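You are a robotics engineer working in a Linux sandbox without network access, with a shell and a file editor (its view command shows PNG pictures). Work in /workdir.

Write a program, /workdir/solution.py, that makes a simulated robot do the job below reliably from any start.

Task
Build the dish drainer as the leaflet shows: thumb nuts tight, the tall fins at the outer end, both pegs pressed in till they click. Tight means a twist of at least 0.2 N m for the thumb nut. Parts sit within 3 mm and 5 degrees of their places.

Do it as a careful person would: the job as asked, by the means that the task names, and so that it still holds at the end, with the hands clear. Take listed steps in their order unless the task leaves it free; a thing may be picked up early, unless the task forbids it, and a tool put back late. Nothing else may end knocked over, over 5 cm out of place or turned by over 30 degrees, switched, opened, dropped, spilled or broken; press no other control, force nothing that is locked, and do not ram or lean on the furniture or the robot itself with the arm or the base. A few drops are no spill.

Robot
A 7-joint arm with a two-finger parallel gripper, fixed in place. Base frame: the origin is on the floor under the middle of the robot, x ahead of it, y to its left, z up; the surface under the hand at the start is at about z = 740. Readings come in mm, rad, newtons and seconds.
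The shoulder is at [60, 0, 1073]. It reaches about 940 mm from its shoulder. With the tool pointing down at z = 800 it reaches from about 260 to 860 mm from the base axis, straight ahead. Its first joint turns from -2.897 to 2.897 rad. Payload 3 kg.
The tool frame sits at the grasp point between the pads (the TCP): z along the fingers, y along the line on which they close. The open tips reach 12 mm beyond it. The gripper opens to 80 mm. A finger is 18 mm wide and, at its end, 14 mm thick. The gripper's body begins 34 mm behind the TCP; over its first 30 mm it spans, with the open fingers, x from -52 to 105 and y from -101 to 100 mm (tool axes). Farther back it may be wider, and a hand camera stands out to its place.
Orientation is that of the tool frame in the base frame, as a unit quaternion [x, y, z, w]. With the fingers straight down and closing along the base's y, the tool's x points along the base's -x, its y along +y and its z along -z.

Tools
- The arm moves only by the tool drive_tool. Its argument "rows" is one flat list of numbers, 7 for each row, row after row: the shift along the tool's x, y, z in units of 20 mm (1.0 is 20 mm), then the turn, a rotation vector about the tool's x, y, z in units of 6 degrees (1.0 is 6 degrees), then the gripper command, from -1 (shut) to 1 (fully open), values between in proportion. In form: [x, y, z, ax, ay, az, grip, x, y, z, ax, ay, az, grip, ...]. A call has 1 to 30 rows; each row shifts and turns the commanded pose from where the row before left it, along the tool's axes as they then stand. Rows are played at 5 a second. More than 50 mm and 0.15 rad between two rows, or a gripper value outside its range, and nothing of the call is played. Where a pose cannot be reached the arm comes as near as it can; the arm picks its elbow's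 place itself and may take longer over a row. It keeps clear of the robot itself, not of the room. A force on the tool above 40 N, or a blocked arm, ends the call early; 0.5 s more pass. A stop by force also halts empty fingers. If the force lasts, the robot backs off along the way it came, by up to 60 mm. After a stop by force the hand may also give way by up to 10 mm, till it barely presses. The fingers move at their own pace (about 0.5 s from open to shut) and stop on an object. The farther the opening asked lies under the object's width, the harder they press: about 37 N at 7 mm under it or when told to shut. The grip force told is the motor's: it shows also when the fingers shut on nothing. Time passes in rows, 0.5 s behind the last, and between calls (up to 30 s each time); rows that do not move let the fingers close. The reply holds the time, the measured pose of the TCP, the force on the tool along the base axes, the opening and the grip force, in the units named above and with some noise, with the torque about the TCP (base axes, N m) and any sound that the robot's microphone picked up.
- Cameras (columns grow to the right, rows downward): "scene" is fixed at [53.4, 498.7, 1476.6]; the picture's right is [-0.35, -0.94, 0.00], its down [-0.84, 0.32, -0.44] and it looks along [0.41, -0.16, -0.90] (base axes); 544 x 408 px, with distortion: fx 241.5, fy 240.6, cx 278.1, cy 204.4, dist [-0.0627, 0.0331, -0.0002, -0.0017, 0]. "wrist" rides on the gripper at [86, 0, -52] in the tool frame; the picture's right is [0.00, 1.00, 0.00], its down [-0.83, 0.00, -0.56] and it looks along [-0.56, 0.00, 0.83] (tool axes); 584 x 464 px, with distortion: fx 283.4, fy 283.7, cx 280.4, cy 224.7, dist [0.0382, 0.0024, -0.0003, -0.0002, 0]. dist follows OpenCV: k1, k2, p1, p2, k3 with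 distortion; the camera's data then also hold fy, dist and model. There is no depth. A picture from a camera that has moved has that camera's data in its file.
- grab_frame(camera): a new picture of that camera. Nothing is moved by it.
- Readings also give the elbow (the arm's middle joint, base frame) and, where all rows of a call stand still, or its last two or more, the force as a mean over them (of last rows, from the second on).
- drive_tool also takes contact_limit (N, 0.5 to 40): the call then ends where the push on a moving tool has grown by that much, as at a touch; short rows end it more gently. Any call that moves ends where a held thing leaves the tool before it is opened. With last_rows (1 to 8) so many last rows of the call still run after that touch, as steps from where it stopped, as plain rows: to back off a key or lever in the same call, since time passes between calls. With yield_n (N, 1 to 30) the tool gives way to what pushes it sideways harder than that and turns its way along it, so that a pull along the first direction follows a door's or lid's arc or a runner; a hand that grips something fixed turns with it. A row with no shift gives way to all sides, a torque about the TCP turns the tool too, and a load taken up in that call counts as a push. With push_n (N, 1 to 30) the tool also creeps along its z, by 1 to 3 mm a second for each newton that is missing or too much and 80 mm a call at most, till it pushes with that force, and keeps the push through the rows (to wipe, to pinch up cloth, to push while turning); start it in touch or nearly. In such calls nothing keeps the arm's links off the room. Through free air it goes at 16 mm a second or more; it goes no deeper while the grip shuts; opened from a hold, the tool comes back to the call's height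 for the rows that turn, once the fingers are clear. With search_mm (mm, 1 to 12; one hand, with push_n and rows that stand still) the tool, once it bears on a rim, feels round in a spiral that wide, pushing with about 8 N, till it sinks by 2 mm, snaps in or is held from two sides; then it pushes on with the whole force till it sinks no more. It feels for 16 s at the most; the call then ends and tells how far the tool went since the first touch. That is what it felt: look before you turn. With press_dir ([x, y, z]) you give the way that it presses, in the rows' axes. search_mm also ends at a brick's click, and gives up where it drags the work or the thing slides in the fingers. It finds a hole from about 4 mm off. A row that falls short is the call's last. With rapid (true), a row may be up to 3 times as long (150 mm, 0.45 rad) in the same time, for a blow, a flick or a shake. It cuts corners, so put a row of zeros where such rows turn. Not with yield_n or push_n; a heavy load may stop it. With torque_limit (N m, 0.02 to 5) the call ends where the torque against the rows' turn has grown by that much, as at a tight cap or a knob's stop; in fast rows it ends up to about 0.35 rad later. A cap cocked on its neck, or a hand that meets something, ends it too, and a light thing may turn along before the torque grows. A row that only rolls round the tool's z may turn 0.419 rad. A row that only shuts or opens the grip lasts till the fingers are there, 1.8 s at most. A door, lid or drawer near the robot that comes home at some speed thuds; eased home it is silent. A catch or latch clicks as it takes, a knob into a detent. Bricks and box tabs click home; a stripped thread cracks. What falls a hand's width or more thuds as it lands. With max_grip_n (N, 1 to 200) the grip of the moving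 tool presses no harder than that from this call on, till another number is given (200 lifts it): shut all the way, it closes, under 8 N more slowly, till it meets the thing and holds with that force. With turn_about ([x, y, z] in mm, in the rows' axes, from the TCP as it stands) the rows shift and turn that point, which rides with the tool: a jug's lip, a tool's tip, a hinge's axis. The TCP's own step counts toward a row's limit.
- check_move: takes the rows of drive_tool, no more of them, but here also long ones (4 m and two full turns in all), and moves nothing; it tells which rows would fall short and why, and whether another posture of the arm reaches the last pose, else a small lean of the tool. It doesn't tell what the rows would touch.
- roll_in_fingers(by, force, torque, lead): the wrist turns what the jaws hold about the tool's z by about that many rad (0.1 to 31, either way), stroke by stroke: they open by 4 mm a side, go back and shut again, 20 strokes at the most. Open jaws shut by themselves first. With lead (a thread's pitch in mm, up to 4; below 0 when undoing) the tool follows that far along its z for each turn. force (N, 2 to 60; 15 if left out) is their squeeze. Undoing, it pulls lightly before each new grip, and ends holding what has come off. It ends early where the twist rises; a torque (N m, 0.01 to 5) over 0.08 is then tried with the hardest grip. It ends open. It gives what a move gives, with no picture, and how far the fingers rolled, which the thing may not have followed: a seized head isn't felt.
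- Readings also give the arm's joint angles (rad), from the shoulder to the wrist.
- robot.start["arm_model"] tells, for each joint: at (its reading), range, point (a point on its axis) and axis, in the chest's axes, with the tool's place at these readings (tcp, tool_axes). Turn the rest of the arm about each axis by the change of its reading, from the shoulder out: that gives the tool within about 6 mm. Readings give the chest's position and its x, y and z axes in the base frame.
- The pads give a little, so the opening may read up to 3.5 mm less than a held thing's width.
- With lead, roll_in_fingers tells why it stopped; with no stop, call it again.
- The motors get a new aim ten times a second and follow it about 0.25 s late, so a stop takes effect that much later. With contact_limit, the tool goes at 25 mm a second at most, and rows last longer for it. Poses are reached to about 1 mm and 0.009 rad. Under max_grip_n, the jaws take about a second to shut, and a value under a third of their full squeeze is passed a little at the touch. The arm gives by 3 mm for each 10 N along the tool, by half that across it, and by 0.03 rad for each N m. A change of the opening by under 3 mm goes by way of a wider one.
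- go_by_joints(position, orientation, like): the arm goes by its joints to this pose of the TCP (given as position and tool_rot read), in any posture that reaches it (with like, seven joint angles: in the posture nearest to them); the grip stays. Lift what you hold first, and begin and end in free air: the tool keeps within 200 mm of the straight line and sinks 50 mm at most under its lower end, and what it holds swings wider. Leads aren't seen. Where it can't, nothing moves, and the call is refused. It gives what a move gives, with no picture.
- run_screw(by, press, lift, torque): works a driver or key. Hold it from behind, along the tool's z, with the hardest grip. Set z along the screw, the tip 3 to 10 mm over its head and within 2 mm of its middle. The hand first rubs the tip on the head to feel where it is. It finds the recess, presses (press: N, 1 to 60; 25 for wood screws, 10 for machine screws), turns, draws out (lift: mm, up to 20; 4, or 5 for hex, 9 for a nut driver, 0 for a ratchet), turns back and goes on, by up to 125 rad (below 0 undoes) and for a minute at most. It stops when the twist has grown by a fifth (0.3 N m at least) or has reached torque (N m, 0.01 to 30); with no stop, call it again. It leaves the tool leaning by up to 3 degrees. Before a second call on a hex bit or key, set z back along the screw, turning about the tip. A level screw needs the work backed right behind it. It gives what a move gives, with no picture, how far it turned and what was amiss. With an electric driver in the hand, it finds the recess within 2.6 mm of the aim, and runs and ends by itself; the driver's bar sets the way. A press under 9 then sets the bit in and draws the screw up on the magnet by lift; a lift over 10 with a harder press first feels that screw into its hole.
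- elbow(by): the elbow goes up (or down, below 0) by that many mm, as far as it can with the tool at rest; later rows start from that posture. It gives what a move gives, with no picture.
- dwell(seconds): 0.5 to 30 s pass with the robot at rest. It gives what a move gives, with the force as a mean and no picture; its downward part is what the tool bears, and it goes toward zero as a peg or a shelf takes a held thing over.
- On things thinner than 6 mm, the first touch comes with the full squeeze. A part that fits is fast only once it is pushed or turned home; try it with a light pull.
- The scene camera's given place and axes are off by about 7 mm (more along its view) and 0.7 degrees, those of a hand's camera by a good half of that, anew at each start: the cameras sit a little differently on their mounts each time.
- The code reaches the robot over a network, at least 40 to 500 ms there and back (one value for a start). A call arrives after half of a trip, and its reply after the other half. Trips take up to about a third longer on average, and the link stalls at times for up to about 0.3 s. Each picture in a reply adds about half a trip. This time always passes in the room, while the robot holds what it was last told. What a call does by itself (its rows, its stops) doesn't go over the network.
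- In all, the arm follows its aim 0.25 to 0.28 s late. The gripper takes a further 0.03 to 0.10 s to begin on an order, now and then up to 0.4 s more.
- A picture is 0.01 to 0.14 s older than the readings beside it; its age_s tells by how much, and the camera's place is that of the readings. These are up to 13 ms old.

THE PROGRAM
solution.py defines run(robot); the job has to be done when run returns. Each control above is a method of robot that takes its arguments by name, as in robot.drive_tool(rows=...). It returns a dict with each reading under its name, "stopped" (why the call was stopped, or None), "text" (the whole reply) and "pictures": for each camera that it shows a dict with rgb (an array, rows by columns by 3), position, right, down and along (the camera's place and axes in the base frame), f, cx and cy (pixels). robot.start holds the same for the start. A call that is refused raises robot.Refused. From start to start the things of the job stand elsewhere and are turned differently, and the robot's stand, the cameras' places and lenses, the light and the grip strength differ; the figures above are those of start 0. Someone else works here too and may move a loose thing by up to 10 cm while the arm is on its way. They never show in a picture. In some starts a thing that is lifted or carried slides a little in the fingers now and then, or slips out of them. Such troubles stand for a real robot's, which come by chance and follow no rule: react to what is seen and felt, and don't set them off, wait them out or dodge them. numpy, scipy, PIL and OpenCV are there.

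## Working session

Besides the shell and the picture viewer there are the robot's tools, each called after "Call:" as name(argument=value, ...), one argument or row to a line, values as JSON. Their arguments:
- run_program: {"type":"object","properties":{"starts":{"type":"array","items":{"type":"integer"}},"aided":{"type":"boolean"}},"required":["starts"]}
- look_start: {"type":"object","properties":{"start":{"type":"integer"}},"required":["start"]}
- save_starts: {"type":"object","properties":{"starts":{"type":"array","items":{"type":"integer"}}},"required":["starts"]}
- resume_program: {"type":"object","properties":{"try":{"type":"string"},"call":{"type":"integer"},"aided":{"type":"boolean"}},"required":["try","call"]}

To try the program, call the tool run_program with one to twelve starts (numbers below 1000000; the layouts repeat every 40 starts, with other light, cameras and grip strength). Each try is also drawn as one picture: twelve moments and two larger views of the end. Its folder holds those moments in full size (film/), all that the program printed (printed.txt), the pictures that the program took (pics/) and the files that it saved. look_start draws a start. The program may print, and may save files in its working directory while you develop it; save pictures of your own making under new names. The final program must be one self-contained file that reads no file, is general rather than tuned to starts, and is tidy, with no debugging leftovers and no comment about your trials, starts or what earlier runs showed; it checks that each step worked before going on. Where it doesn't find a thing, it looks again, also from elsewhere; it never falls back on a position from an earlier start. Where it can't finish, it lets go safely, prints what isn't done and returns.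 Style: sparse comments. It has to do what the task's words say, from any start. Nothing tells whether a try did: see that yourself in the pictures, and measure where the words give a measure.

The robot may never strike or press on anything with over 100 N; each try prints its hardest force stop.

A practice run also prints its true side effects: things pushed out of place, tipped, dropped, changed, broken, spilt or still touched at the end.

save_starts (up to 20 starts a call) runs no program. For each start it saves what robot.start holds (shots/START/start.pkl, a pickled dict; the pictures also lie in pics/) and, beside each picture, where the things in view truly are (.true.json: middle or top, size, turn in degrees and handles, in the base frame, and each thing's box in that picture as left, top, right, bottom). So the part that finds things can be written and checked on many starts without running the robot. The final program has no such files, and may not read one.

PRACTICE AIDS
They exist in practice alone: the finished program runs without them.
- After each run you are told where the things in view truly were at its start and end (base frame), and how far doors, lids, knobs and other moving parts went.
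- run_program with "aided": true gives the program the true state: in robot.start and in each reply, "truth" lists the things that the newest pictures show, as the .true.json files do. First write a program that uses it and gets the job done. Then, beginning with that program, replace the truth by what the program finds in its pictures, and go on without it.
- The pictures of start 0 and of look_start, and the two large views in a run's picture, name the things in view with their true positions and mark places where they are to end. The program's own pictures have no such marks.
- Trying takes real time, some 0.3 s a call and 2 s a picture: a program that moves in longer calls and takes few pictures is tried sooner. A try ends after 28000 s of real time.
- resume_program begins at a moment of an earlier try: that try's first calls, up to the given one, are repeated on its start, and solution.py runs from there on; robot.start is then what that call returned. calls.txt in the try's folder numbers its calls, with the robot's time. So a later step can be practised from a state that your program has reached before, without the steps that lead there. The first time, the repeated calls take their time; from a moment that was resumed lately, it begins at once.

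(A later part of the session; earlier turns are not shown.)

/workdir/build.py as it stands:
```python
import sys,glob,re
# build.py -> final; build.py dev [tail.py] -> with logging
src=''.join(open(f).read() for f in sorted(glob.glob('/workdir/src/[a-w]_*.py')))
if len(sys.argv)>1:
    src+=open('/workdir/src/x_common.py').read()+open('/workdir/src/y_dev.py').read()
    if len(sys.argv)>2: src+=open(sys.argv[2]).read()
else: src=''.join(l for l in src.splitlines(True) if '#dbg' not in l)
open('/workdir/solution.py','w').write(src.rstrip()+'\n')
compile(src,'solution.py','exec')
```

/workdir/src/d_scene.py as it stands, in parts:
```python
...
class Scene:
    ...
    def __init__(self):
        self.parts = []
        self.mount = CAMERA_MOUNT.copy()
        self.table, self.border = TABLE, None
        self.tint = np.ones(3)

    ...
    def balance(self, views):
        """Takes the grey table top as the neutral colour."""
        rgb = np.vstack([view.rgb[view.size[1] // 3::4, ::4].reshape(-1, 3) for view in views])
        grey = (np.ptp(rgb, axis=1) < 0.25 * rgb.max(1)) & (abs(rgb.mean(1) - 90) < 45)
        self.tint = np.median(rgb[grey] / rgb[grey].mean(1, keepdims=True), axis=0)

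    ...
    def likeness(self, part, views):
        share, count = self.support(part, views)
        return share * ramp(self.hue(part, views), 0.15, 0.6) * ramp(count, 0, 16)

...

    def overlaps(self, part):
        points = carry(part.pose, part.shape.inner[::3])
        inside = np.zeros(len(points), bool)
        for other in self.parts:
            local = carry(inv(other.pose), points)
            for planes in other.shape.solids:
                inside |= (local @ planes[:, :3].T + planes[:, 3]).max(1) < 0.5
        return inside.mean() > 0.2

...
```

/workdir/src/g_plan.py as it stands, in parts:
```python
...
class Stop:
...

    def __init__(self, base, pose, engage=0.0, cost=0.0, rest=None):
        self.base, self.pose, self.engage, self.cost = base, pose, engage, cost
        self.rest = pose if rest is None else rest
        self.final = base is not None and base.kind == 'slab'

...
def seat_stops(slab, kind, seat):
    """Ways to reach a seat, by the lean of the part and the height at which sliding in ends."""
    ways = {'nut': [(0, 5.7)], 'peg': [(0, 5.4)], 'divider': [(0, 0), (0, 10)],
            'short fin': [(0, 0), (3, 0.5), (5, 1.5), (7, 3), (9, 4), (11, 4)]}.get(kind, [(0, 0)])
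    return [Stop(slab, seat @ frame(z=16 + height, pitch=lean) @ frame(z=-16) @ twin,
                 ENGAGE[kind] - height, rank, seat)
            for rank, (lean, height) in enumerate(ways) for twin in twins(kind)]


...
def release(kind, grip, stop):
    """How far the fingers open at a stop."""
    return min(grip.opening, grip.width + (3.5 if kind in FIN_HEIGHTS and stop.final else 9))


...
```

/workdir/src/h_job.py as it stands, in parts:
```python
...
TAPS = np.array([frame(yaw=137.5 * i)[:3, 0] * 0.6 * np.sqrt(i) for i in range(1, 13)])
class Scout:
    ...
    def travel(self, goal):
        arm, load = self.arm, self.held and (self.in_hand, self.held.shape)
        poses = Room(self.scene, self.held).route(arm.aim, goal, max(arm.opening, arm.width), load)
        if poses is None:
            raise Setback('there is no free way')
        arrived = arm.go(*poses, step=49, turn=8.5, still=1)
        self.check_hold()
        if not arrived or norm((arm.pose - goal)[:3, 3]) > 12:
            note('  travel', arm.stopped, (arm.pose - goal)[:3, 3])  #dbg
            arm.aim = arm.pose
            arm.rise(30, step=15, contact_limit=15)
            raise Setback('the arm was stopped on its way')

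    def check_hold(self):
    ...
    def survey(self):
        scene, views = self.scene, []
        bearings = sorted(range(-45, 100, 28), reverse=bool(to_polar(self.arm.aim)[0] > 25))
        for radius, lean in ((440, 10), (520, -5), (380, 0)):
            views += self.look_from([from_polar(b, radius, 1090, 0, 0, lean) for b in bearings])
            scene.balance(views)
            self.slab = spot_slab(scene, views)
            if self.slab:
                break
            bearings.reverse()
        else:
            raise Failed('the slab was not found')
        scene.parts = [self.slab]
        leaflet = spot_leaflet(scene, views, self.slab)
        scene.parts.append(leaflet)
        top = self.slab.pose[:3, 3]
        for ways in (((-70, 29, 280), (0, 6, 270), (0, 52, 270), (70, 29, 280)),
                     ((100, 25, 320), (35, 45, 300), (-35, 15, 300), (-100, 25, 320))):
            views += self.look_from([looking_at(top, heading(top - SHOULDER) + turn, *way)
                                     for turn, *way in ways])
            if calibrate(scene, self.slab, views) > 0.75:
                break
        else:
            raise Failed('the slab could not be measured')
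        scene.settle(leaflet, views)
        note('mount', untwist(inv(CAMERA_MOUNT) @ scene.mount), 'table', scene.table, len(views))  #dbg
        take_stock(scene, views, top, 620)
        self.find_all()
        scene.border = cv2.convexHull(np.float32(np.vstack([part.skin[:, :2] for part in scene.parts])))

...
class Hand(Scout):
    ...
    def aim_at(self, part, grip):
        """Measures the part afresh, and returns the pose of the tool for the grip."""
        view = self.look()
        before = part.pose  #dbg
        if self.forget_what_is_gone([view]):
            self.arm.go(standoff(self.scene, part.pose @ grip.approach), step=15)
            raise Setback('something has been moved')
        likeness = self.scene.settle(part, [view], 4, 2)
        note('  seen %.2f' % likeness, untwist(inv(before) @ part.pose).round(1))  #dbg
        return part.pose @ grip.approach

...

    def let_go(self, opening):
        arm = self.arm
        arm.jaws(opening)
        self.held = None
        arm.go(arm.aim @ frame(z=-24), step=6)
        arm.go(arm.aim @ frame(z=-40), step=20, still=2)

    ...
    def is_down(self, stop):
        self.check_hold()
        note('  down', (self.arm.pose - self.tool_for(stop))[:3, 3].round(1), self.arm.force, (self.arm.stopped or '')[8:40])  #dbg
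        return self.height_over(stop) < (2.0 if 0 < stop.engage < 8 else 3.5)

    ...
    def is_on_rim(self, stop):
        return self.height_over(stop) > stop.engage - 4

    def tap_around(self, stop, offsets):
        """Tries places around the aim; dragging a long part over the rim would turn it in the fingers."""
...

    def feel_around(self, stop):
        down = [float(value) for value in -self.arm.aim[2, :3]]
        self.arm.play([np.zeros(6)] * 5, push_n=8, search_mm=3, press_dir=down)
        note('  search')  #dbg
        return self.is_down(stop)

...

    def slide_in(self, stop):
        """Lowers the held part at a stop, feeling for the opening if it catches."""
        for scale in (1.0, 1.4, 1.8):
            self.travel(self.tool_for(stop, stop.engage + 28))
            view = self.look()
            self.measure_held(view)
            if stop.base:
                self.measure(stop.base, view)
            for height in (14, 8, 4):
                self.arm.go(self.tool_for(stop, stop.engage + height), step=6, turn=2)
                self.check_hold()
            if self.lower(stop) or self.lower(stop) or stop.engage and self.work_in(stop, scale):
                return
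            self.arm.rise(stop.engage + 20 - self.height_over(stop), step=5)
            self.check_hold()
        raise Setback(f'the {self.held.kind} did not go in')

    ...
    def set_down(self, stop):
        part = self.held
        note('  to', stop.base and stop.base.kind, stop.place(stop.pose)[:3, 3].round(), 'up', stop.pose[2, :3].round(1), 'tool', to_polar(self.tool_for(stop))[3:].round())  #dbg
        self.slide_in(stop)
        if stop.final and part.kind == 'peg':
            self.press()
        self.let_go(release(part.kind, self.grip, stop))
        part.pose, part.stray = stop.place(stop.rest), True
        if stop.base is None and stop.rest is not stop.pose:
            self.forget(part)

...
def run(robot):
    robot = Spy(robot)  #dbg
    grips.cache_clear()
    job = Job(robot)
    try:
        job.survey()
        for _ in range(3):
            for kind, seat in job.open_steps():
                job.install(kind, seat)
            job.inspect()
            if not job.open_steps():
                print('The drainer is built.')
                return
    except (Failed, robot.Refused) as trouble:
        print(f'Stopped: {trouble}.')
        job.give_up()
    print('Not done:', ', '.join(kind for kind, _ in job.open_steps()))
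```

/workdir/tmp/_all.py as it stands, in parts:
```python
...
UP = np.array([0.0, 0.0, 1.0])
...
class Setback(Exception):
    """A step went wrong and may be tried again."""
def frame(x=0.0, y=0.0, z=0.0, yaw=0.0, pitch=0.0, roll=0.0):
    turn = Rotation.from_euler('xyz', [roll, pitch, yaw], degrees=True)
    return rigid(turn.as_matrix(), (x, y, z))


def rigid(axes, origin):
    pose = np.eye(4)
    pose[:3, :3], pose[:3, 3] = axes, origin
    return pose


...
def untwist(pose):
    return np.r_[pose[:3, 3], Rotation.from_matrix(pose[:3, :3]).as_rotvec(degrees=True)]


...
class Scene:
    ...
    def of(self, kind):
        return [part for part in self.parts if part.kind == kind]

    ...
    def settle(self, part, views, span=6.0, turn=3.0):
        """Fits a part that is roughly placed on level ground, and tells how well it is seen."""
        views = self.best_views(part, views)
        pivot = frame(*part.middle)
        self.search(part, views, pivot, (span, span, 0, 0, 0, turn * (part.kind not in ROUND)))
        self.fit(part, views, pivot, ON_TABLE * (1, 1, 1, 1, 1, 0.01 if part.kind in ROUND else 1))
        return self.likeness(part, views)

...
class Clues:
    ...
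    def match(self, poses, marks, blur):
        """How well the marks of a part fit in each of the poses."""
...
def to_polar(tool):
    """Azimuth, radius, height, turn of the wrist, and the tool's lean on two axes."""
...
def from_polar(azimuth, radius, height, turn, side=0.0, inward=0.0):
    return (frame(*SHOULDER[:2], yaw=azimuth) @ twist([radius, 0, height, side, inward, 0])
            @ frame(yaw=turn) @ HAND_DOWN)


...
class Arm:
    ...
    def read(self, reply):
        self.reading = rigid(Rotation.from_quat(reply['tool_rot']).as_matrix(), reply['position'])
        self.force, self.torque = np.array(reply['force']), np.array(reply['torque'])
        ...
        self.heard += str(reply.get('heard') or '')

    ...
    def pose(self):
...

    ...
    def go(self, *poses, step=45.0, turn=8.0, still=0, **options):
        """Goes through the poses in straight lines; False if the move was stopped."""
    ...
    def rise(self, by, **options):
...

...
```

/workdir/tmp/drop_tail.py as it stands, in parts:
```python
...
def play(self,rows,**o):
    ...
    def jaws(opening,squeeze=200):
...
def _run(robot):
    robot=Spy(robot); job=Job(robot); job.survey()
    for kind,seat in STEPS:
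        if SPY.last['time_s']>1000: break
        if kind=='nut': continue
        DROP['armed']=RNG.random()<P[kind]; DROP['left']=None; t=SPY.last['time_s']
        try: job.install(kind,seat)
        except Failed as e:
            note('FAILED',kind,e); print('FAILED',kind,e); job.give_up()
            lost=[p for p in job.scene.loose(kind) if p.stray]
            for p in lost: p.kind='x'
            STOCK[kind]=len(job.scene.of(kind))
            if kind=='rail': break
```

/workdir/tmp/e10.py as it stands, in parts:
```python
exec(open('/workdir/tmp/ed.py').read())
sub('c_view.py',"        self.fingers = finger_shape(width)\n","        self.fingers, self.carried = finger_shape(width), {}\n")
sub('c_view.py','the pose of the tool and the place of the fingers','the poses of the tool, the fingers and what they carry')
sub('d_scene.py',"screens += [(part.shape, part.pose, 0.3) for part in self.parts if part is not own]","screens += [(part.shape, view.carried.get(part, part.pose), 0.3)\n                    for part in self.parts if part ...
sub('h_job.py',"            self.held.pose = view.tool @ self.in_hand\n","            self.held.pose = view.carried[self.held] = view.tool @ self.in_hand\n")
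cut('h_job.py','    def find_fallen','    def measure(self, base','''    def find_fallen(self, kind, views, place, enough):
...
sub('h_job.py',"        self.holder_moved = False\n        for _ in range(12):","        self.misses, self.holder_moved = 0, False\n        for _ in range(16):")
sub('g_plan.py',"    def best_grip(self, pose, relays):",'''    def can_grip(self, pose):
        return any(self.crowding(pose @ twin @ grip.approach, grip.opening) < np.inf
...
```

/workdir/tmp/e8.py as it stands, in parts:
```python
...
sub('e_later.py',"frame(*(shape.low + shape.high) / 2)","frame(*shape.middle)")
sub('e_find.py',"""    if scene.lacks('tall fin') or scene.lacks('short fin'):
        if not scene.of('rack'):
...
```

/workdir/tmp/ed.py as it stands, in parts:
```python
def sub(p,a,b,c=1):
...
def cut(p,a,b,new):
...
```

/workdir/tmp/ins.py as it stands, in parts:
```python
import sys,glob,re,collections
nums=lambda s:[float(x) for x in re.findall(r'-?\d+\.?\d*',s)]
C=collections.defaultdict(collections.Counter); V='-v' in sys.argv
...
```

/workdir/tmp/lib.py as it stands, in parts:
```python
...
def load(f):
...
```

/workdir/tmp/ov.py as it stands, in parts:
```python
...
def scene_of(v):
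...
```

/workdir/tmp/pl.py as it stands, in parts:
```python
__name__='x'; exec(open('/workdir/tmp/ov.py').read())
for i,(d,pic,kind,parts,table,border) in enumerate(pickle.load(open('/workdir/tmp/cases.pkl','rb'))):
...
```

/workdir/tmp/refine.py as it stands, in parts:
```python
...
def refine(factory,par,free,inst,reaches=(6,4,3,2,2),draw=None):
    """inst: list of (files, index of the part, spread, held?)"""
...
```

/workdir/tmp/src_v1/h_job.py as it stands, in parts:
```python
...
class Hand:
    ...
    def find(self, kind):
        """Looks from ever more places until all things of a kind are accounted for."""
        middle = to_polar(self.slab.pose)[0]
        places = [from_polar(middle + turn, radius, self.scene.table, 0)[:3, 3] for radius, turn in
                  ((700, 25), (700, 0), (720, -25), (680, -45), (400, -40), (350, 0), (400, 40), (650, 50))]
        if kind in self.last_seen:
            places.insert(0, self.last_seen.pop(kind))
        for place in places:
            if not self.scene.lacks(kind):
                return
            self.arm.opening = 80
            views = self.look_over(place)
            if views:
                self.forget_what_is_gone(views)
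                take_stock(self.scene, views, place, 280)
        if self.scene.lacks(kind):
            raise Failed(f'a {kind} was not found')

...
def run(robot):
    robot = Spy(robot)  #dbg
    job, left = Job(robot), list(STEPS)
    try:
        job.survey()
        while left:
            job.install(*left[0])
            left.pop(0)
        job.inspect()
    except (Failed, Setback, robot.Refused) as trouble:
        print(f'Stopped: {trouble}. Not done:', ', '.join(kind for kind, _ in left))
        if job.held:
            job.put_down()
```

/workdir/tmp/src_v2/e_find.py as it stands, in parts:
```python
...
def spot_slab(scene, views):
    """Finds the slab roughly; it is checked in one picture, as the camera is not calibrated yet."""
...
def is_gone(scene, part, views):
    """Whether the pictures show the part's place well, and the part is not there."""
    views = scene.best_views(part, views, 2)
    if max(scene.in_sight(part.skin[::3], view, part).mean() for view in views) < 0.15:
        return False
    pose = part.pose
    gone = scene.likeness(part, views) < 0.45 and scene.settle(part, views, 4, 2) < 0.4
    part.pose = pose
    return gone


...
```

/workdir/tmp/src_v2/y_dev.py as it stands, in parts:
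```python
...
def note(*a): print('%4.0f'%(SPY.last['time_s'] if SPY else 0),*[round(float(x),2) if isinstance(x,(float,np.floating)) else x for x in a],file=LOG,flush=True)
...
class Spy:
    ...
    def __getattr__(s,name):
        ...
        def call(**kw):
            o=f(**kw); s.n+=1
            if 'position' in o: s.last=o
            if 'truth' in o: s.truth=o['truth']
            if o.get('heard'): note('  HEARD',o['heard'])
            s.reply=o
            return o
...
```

```bash
cd /workdir; for s in 81 83 84 90; do echo == $s; grep -v "drive_tool$\|grab_frame$" runs/024_start$s/calls.txt | head -5; grep "stroke" runs/024_start$s/log.txt | grep -v "torque grew" | grep "row" | sed 's/  */ /g' | cut -c1-150; done; for s in 81 82 84 85 86 88 89 90 91; do echo -n "$s: "; grep "stroke" runs/024_start$s/log.txt | grep -v "^ *[0-9]* *stroke 0.1 .*\] [-0-9.]* *$" | awk '{printf "%s:%s%s ", $3, $4, ($0~/grew/?"":"!")}'; echo; done
```

```text
== 81
== 83
== 84
== 90
81: 0.1:72 0.36:32 0.36:4 0.24:3 0.1:8 0.36:24 0.36:30 0.24:-0 0.1:167 0.36:39 0.36:11 0.24:10 0.1:11 0.36:30 0.36:2 0.24:1 
82: 0.1:13 0.36:34 0.36:60! 0.24:4 0.1:9 0.36:28 0.36:59! 0.24:1 0.1:27 0.36:60! 0.36:8 0.24:6 0.1:19 0.36:28 0.36:59! 0.24:0 
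84: 0.1:17 0.36:41 0.36:11 0.24:9 0.1:8 0.36:24 0.36:59! 0.24:-0 0.1:11 0.36:24 0.36:59! 0.24:0 0.1:20 0.36:60! 0.36:13 0.24:11 
85: 0.1:6 0.36:22 0.36:31 0.24:1 0.1:14 0.36:34 0.36:5 0.24:3 0.1:14 0.36:36 0.36:7 0.24:5 0.1:179 0.36:25 0.36:2 0.24:1 
86: 0.1:18 0.36:60! 0.36:15 0.24:12 0.1:110 0.36:38 0.36:60! 0.24:8 0.1:20 0.36:40 0.36:11 0.24:8 0.1:174 0.36:48 0.36:59! 0.24:2 
88: 0.1:99 0.36:33 0.36:3 0.24:2 0.1:5 0.36:24 0.36:26 0.24:26 0.1:9 0.36:32 0.36:1 0.24:1 0.1:10 0.36:28 0.36:60! 0.24:2 
89: 0.1:8 0.36:29 0.36:1 0.24:0 0.1:22 0.36:46 0.36:18 0.24:0 0.1:180 0.36:22 0.36:2 0.24:-0 0.1:9 0.36:27 0.36:59! 0.24:-0 
90: 0.1:8 0.36:24 0.36:3 0.24:0 0.1:6 0.36:24 0.36:2 0.24:1 0.1:12 0.36:40 0.36:9 0.24:9 0.1:177 0.36:24 0.36:1 0.24:0 
91: 0.1:9 0.36:31 0.36:2 0.24:4 0.1:7 0.36:24 0.36:26 0.24:59! 0.1:9 0.36:59! 0.36:59! 0.24:59! 0.1:3 0.36:60! 0.36:2 0.24:1 0.1:6 0.36:21 0.36:22 0.24:22 0.1:11 0.36:42 0.36:59! 0.24:13 
```

```bash
cd /workdir; awk '$1>=940 && $1<=1262' runs/024_start84/log.txt | grep -v "\[p0\|fallen\|seen\|GONE" | sed 's/  */ /g' | cut -c1-120 | head -70; echo; for d in runs/024_start*; do grep -A14 "pick short" $d/log.txt | grep -E " to slab|sits" | sed 's/  */ /g' | cut -d' ' -f2- | sed 's/.*up/up/' | head -2 | tr '\n' ' '; echo; done
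```

```text
 941 down [-0.2 0.6 1.2] [0.9 1.4 0.5] in row 14: the force on the tool
 945 slab [0.1 0.5 0. ] 0.97 199
 945 sits tall fin [-0.8 0.9 0.6 -0. 0.2 -0.1] 0.99
 945 pick short fin [226.7 670.2 779.2] w 10 at [ 0. 0. 62.] tool [-64. 0. 0.] cost 0
 951 SETBACK something has been moved
 960 rack [205.4 781.1 752.2] ['s', 's', 's']
 960 pick short fin [222.3 697.8 779.2] w 10 at [ 0. 0. 62.] tool [-65. 0. -0.] cost 0
 976 width 9.2 [-0.4 0.1 0.4] [ 1. -0.7 0.6 0.2 -0.3 -0.1] None
 979 to slab [342. 475. 763.] up [-0.2 0. 1. ] tool [-6. 9. -1.]
 983 in hand 0.73 [-0. -0. -0.1 -0.1 0.1 -0.2]
 983 in hand 0.73 [-0.9 0. -0.8 -0.1 1.3 -0.1]
 983 slab [ 0.1 -0.4 0. ] 0.99 117
 990 down [-0. 0.9 -1.2] [0. 1. 0.1] in row 13: the force on the tool
 994 slab [-0.2 -0.1 -0.1] 0.94 141
 994 sits short fin [ 1.3 0.9 0.8 0. 4.1 -0.2] 0.80
1002 sits short fin [ 2.1 0.5 1.8 0. -5.5 -0. ] 0.41
1002 WARN not seated short fin
1027 pick short fin [345.6 472.2 791.9] w 10 at [ 0. 0. 62.] tool [-6. 14. -1.] cost 3
1039 width 9.6 [ 2.1 -1.1 0.1] [-0.5 -1.6 -0.5 0.2 -0.1 0.1] None
1042 lifted True 9.3 [ 0.3 0.5 -0.3]
1042 to slab [342. 474. 763.] up [-0.2 0. 1. ] tool [-6. 9. -1.]
1044 in hand 0.43 [ 0.1 -0.2 -0.1 0.1 0.1 -0.3]
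1044 in hand 0.29 [-3.2 0. -0.8 0. 4.3 -0. ]
1044 slab [-0.1 -0.1 0.1] 0.97 114
1049 down [0.3 0.6 5.6] [ 0.5 0.2 -0.6] in row 10: the force on the tool
1051 down [1.2 0.9 1.1] [-0.1 0.5 -0.9] in row 5: the force on the tool 
1055 slab [-0. -0.3 -0. ] 0.96 147
1055 sits short fin [ 1.3 0.9 0. -0. -3.8 0. ] 0.33
1063 sits short fin [ 0.4 0.7 2.7 -0. -2.6 0. ] 0.45
1063 WARN not seated short fin
1088 pick short fin [346.3 472.2 794.3] w 10 at [ 0. 0. 62.] tool [-6. 10. -0.] cost 0
1100 width 9.8 [-0.1 0.2 0.1] [ 0.3 0.7 0.5 -0.2 0. 0.1] None
1103 lifted True 9.8 [-0.6 -0.4 0.1]
1103 to slab [342. 474. 763.] up [-0.2 0. 1. ] tool [-6. 9. -1.]
1104 in hand 0.52 [ 0.3 -0.1 -0.3 0.1 0.2 -0.2]
1104 in hand 0.52 [ 0.3 -0.1 -0.5 0.1 0.3 -0.1]
1104 slab [ 0.1 -0.1 0.1] 0.97 114
1110 down [-0. -0.1 -0.1] [-0.4 2.4 2.7] 
1114 slab [-0.2 -0. -0. ] 0.96 139
1114 sits short fin [2.1 0.9 0.2 0. 0.7 0.1] 0.23
1123 sits short fin [-0.4 0.3 2.4 0. -2.6 0. ] 0.46
1123 WARN not seated short fin
1148 pick short fin [345.6 471.9 793.1] w 10 at [ 0. 0. 62.] tool [-6. 9. -2.] cost 2
1160 width 9.2 [ 0.7 -0.6 0. ] [-0.5 0.4 -0.3 0.2 -0.1 -0.1] None
1163 lifted True 9.2 [ 0.4 0.7 -0.8]
1163 to slab [342. 474. 763.] up [-0.2 0. 1. ] tool [-6. 9. -1.]
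1164 in hand 0.85 [ 0. -0.1 -0.2 0.1 -0. -0. ]
1164 in hand 0.87 [-0.7 -0.1 -0.7 0.1 0.8 0.1]
1164 slab [ 0.3 -0.2 0.1] 0.97 114
1170 down [-0.2 1. 4.2] [ 0.7 -0.3 0.2] in row 11: the force on the tool
1172 down [-0.2 0.9 -1.8] [-0.1 -0.3 4.1] 
1176 slab [-0.2 0.1 0. ] 0.96 140
1176 sits short fin [ 1.1 0.9 1.1 0. 4.2 -0.1] 0.84
1184 sits short fin [ 2.2 0.7 1.4 0. -5.6 -0. ] 0.44
1184 WARN not seated short fin
1209 pick short fin [345.4 472.7 792.3] w 10 at [ 0. 0. 62.] tool [-6. 15. -1.] cost 3
1221 width 9.7 [ 1.7 -2. 0.5] [-0.6 -0.7 0.2 0.5 -0.1 -0.1] None
1224 lifted True 9.3 [-0.3 -0.9 -0.2]
1224 to slab [342. 474. 763.] up [-0.2 0. 1. ] tool [-6. 9. -1.]
1225 in hand 0.51 [ 0.1 -0.1 0.2 0. 0.4 -0.2]
1225 in hand 0.44 [-2.3 -0. 0.5 0. 3.3 -0.1]
1225 slab [-0. -0.1 0.1] 0.96 115
1231 down [1.2 1.5 7.6] [2. 2. 1.4] in row 10: the force on the tool
1233 down [-0.3 0.8 -1.4] [ 0.6 0.9 -0.9] in row 6: the force on the tool 
1237 slab [-0.1 -0. -0. ] 0.94 142
1237 sits short fin [-1.1 0.7 0.4 0. 0.1 -0.1] 0.88
1237 pick short fin [201.9 797.8 779.1] w 10 at [ 0. 0. 62.] tool [-68. -11. -4.] cost 1
1248 width 9.7 [ 0.3 -0.1 1.3] [-1.2 -0.3 -0.3 0.3 -0.2 -0. ] None
1251 to slab [363. 457. 762.] up [-0.1 0. 1. ] tool [ -4. 6. -13.]
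1256 in hand 0.60 [-0.1 -0.1 0. -0. -0.1 -0.1]


up [-0.2 0. 1. ] tool [10. 9. 2.] sits short fin [ 0.3 0.4 0.2 0. -0. 0.1] 0.92 
up [-0.2 0. 1. ] tool [-8. 9. -1.] 898 sits short fin [-0.6 0.5 -0.1 -0. -0.1 -0.2] 0.84 
up [-0.2 0. 1. ] tool [-3. 9. -1.] up [-0.1 0. 1. ] tool [ 0. 7. -0.] 
up [-0.2 0. 1. ] tool [-6. 9. -1.] 994 sits short fin [ 1.3 0.9 0.8 0. 4.1 -0.2] 0.80 
up [-0.2 0. 1. ] tool [14. 9. 2.] 885 sits short fin [-0.8 0.3 0.5 0.1 0. -0. ] 0.88 
up [-0.2 0. 1. ] tool [-10. 9. -2.] sits short fin [-1.2 0.8 0.4 0.1 -0. -0. ] 0.85 

up [-0.2 0. 1. ] tool [5. 9. 1.] sits short fin [-0.1 0.5 0.5 0. -0. 0.5] 0.93 
up [-0.2 0. 1. ] tool [11. 9. 2.] up [-0.1 0. 1. ] tool [13. 7. 1.] 
up [-0.2 0. 1. ] tool [2. 9. 0.] 864 sits short fin [-0.6 0.6 -0.3 0. -0. 0.6] 0.93 
up [-0.2 0. 1. ] tool [-24. 8. -4.] sits short fin [-1. 0. 0.4 -0. 0. -0.1] 0.88 
```

```bash
cd /workdir; export OMP_NUM_THREADS=1; awk '$1>=1120 && $1<=1215' runs/024_start88/log.txt | sed 's/  */ /g' | cut -c1-130; python3 tmp/ov.py tmp/o1.png 3 0.8 runs/024_start88/p0{692,718,724}.pkl runs/024_start82/p0709.pkl runs/024_start85/p0645.pkl runs/024_start85/p0582.pkl
```

```text
1123 down [-0.1 0.3 4.8] [ 2.1 1. -0.8] in row 12: the force on the tool
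1124 down [ 0.2 0.3 -0.3] [2. 0.6 1.2] 
1128 [p0688]
1128 slab [-0. 0.2 0. ] 0.99 149
1128 sits short fin [-1.1 -0.1 0.6 0.1 0.9 0.3] 0.88
1128 pick holder [935.5 212.9 781.6] w 3 at [48. 8. 74.] tool [ 6. 4. -36.] cost 6
1132 [p0690]
1132 seen 0.79 [ 0.4 0.2 0. 0. -0. -0.4]
1134 [p0692]
1134 seen 0.83 [-6.4 -0.1 -0. -0. 0. 0.5]
1136 width 19.2 [ 0.3 -0.8 1.9] [ -2.1 -1.3 -27.2 0.2 0.2 0. ] stopped in row 6: the force on the tool changed by as much as was a
1140 SETBACK the holder could not be picked up
1142 [p0698]
1144 [p0700]
1147 [p0702]
1159 [p0704]
1164 [p0706]
1167 [p0708]
1167 fallen holder [937. 214. 782.] up [-0. 0. 10.] 0.80 0.82
1179 [p0710]
1182 [p0712]
1184 [p0714]
1184 fallen holder [936. 213. 782.] up [ 0. -0. 10.] 0.89 1.09
1184 pick holder [935.5 213.3 781.7] w 3 at [48. 8. 74.] tool [ 6. 4. -36.] cost 9
1191 [p0716]
1191 seen 0.87 [ 0.1 -2. -0. 0. -0. -0.5]
1193 [p0718]
1193 seen 0.88 [-4.5 -0.9 0. -0. -0. -1.9]
1197 width 2.9 [-0.7 0.5 0.1] [0.7 1. 0.6 0.3 0.2 0.1] None
1200 lifted True 2.9 [ 0.2 -0.2 -1.1]
1200 to slab [702. 311. 758.] up [0. 0. 1.] tool [ 15. 10. -34.]
1204 [p0724]
1204 in hand 0.86 [ 0.2 0. -0.4 0. 1. 0.1]
1204 in hand 0.98 [-2.8 -0. 2.5 -0. 8.5 0. ]
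1204 slab [ 0. -0.1 -0.1] 0.88 86
1210 down [-0.2 -0.9 3.1] [ 1. -0.3 -0.1] in row 8: the force on the tool 
1214 [p0732]
1214 slab [-0.2 0.3 0.1] 0.80 84
1214 sits holder [ 0.7 -0.1 0.2 -0. -0. -0. ] 0.98
1214 pick divider [633.8 138.7 809.7] w 5 at [ 0. 0. 94.] tool [24. -0. 0.] cost 0
```

View /workdir/tmp/o1.png

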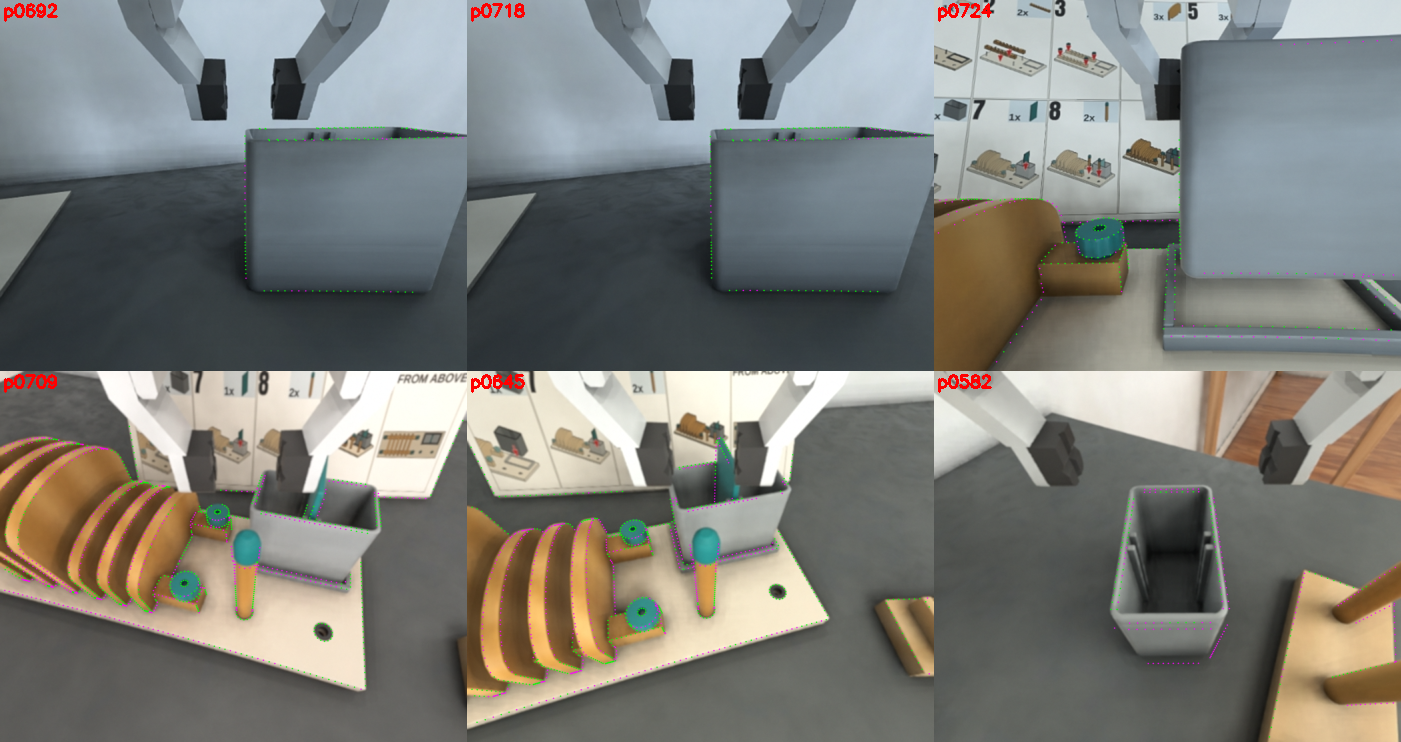

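```bash
cd /workdir; export OMP_NUM_THREADS=1; cat > tmp/t11.py <<'EOF'
__name__='x'; exec(open('/workdir/tmp/ov.py').read())
import re
for d in sorted(glob.glob('runs/024*')):
    L=open(d+'/log.txt').read().splitlines()
    for i,l in enumerate(L):
        if ' pick ' in l: kind=l.split('pick ')[1].split(' [')[0]; c=np.array([float(x) for x in re.findall(r'-?\d+\.?\d*',l[l.index('['):])][:3])
        if ' seen ' in l:
            x=[float(x) for x in re.findall(r'-?\d+\.?\d*',l[l.index('['):])]
            if max(map(abs,x))<1.6: continue
            v=load(d+'/'+L[i-1].split('[')[1][:5]+'.pkl'); sc=scene_of(v); sc.tint=v.o['tint']
            p=min(sc.of(kind),key=lambda p:norm(p.middle-c)); p0=p.pose; out=[]
            for span,turn in((0,0),(4,2)):
                p.pose=p0; lk=sc.settle(p,[v],span,turn); out.append('%.2f %s'%(lk,untwist(inv(p0)@p.pose)[[0,1,5]].round(1)))
            print(d[-2:],L[i-1].split('[')[1][:5],kind,'2nd' if 'seen' in L[i-2] else '1st',*out)
EOF
python3 tmp/t11.py
```

```text
81 p0715 holder 1st 0.59 [0.4 1.6 0.3] 0.73 [ 0.4  3.5 -0.1]
81 p0717 holder 2nd 0.73 [-0.3 -0.1  0. ] 0.58 [ 1.6 -0.1  0.1]
82 p0656 divider 2nd 0.89 [ 0.1  0.4 -0.5] 0.84 [ 0.1  2.1 -0.4]
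83 p0622 holder 1st 0.64 [-0.1  0.6  0.2] 0.78 [-3.   0.6  0.2]
84 p0773 holder 1st 0.80 [0.2 0.3 0.8] 0.84 [-2.8  0.4  0.7]
84 p0791 divider 1st 0.97 [-0.5  0.2 -1.1] 0.95 [-0.4  1.9 -1. ]
84 p0793 divider 2nd 0.85 [ 0.  -0.  -0.3] 0.90 [-0.  -1.7 -0.7]
85 p0582 holder 1st 0.51 [ 0.5  0.4 -0.1] 0.79 [4.7 0.3 0.2]
88 p0692 holder 2nd 0.92 [-0.3  0.1  0.4] 0.83 [-6.4 -0.1  0.5]
88 p0716 holder 1st 0.87 [ 0.1 -2.  -0.5] 0.87 [ 0.1 -2.  -0.5]
88 p0718 holder 2nd 0.94 [-0.1  0.3  0.2] 0.88 [-4.5 -0.9 -1.9]
89 p0650 holder 1st 0.48 [ 0.4 -0.4  0.8] 0.72 [ 2.6 -2.7  0.8]
90 p0586 holder 1st 0.65 [ 1.6 -1.7  2.3] 0.76 [ 3.1 -1.6  2.2]
90 p0607 divider 2nd 0.92 [ 0.3 -0.1  0.7] 0.95 [0.2 1.7 0.5]
91 p0704 holder 1st 0.75 [-2.4  0.5  0.1] 0.75 [-2.4  0.5  0.1]
91 p0724 divider 2nd 0.82 [ 0.   0.2 -0.9] 0.91 [ 0.1  2.  -0.8]
```

```bash
cd /workdir; export OMP_NUM_THREADS=1; cat > tmp/e11.py <<'EOF'
exec(open('/workdir/tmp/ed.py').read())
sub('h_job.py',"""        if poses is None:
            raise Setback('there is no free way')
""","""        if poses is None:
            self.back_off()
            raise Setback('there is no free way')
""")
sub('h_job.py',"""            arm.aim = arm.pose
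            arm.rise(30, step=15, contact_limit=15)
            raise Setback('the arm was stopped on its way')
""","""            self.back_off()
            raise Setback('the arm was stopped on its way')

    def back_off(self):
        arm = self.arm
        arm.aim = arm.pose
        if arm.aim[2, 3] < self.scene.table + 300:
            arm.rise(30, step=15, contact_limit=15)
""")
sub('h_job.py',"""        scene, views = self.scene, []
        bearings = sorted(range(-45, 100, 28), reverse=bool(to_polar(self.arm.aim)[0] > 25))
""","""        scene, views, start = self.scene, [], to_polar(self.arm.aim)
        self.arm.go(from_polar(*start[:3], np.clip(start[3], -80, 150)))
        bearings = sorted(range(-45, 100, 28), reverse=bool(start[0] > 25))
""")
sub('h_job.py',"""            scene.balance(views)
            self.slab = spot_slab(scene, views)
            if self.slab:
""","""            if views:
                scene.balance(views)
                self.slab = spot_slab(scene, views)
            if self.slab:
""")
sub('d_scene.py',"    def overlaps(self, part):",'''    def refine(self, part, views):
        """Fits a part that is known well; it is moved to other edges only for a clearly better match."""
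        start, trials = part.pose, []
        for span, penalty in ((0, 0.0), (4, 0.05)):
            part.pose = start
            trials.append((self.settle(part, views, span, span / 2) - penalty, part.pose))
        likeness, part.pose = max(trials, key=lambda trial: trial[0])
        return likeness

    def overlaps(self, part):''')
sub('h_job.py',"""        likeness = self.scene.settle(part, [view], 4, 2)
        note('  seen %.2f' % likeness, untwist""","""        self.scene.refine(part, [view])
        note('  seen %.2f' % self.scene.likeness(part, [view]), untwist""")
sub('e_find.py',"""    gone = scene.likeness(part, views) < 0.45 and scene.settle(part, views, 4, 2) < 0.4
""","""    gone = scene.likeness(part, views) < 0.45 and scene.refine(part, views) < 0.4
""")
sub('h_job.py',"(2.0 if 0 < stop.engage < 8 else 3.5)","(2.0 if self.held.kind == 'nut' and stop.final else 3.5)")
cut('h_job.py','    def feel_around','    def slide_in','''    def push_down(self, stop, rows, **options):
        down = [float(value) for value in -self.arm.aim[2, :3]]
        self.arm.play([np.zeros(6)] * rows, press_dir=down, **options)
        note('  search' if 'search_mm' in options else '  push')  #dbg
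        return self.is_down(stop)

    def work_in(self, stop, scale):
        kind = self.held.kind
        if kind in ('peg', 'divider'):
            return self.tap_around(stop, scale * TAPS)
        if kind == 'rail' and self.tap_around(stop, 0.6 * scale * TAPS[:6]):
            return True
        for _ in range(2):
            if kind == 'rail' and not self.is_on_rim(stop) and self.push_down(stop, 20, push_n=10, yield_n=2):
                return True
            if self.push_down(stop, 5, push_n=8, search_mm=3):
                return True
            if self.is_on_rim(stop):
                break
        return False

''')
sub('h_job.py',"""        self.let_go(release(part.kind, self.grip, stop))
""","""        self.let_go(release(part.kind, self.grip, stop), stop)
""")
sub('h_job.py',"""    def let_go(self, opening):
        arm = self.arm
        arm.jaws(opening)
        self.held = None
""","""    def let_go(self, opening, stop=None):
        arm = self.arm
        arm.jaws(opening)
        self.held = None
        if stop and stop.lean:
            # A fin that went in leaning can stick so; the finger tips brush it upright.
            pivot = rigid(stop.base.pose[:3, :3], arm.aim[:3, 3] + 30 * UP)
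            arm.go(pivot @ frame(pitch=0.75 * stop.lean) @ inv(pivot) @ arm.aim, turn=1.5, contact_limit=8)
""")
sub('g_plan.py',"""    def __init__(self, base, pose, engage=0.0, cost=0.0, rest=None):
        self.base, self.pose, self.engage, self.cost = base, pose, engage, cost
""","""    def __init__(self, base, pose, engage=0.0, cost=0.0, rest=None, lean=0.0):
        self.base, self.pose, self.engage, self.cost, self.lean = base, pose, engage, cost, lean
""")
sub('g_plan.py',"ENGAGE[kind] - height, rank, seat)","ENGAGE[kind] - height, rank, seat, lean)")
sub('h_job.py',"except (Failed, robot.Refused) as trouble:","except (Failed, Setback, robot.Refused) as trouble:")
sub('y_dev.py',"            if o.get('heard')","            if o.get('stopped') and not any(w in o['stopped'] for w in('as much as was asked','torque grew','left the tool')): note('  WARN STOP',name,{k:v for k,v in kw.items() if k!='rows'},o['stopped'][:160],o['force'])\n            if o.get('heard')")
EOF
python3 tmp/e11.py; grep -h "stopped in\|in row" runs/024_start8[89]/log.txt | sed 's/.*in row [0-9]*//' | sort | uniq -c; python3 - <<'EOF'
import pickle,glob
s=set()
for f in glob.glob('/workdir/runs/024_start83/p0*.pkl'):
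    o=pickle.load(open(f,'rb')); s.add(o.get('stopped'))
print(s)
EOF
python3 build.py dev tmp/drop_tail.py; sed -i "s/^P=.*/P={'rail':0,'nut':0,'tall fin':0.25,'short fin':0.25,'holder':0.5,'divider':0.7,'peg':0.6}/; s/SPY.last\['time_s'\]>1000/SPY.last['time_s']>1100/" tmp/drop_tail.py; python3 build.py dev tmp/drop_tail.py
```

```text
      7 : it sank and bears agai
     24 : the force on the tool
     24 : the force on the tool 
      1 : the force on the tool changed by as much as was asked; the commanded pose now lies on the row's line, as far along as the tool got
      8 : the torque grew by the amount a
     22 : the torque grew by the amount as
{None}
```

```bash
cd /workdir; sed -i "s/'torque grew','left the tool'/'torque grew','left the tool','it sank'/" src/y_dev.py; python3 build.py dev tmp/drop_tail.py
```

```text
(no output)
```

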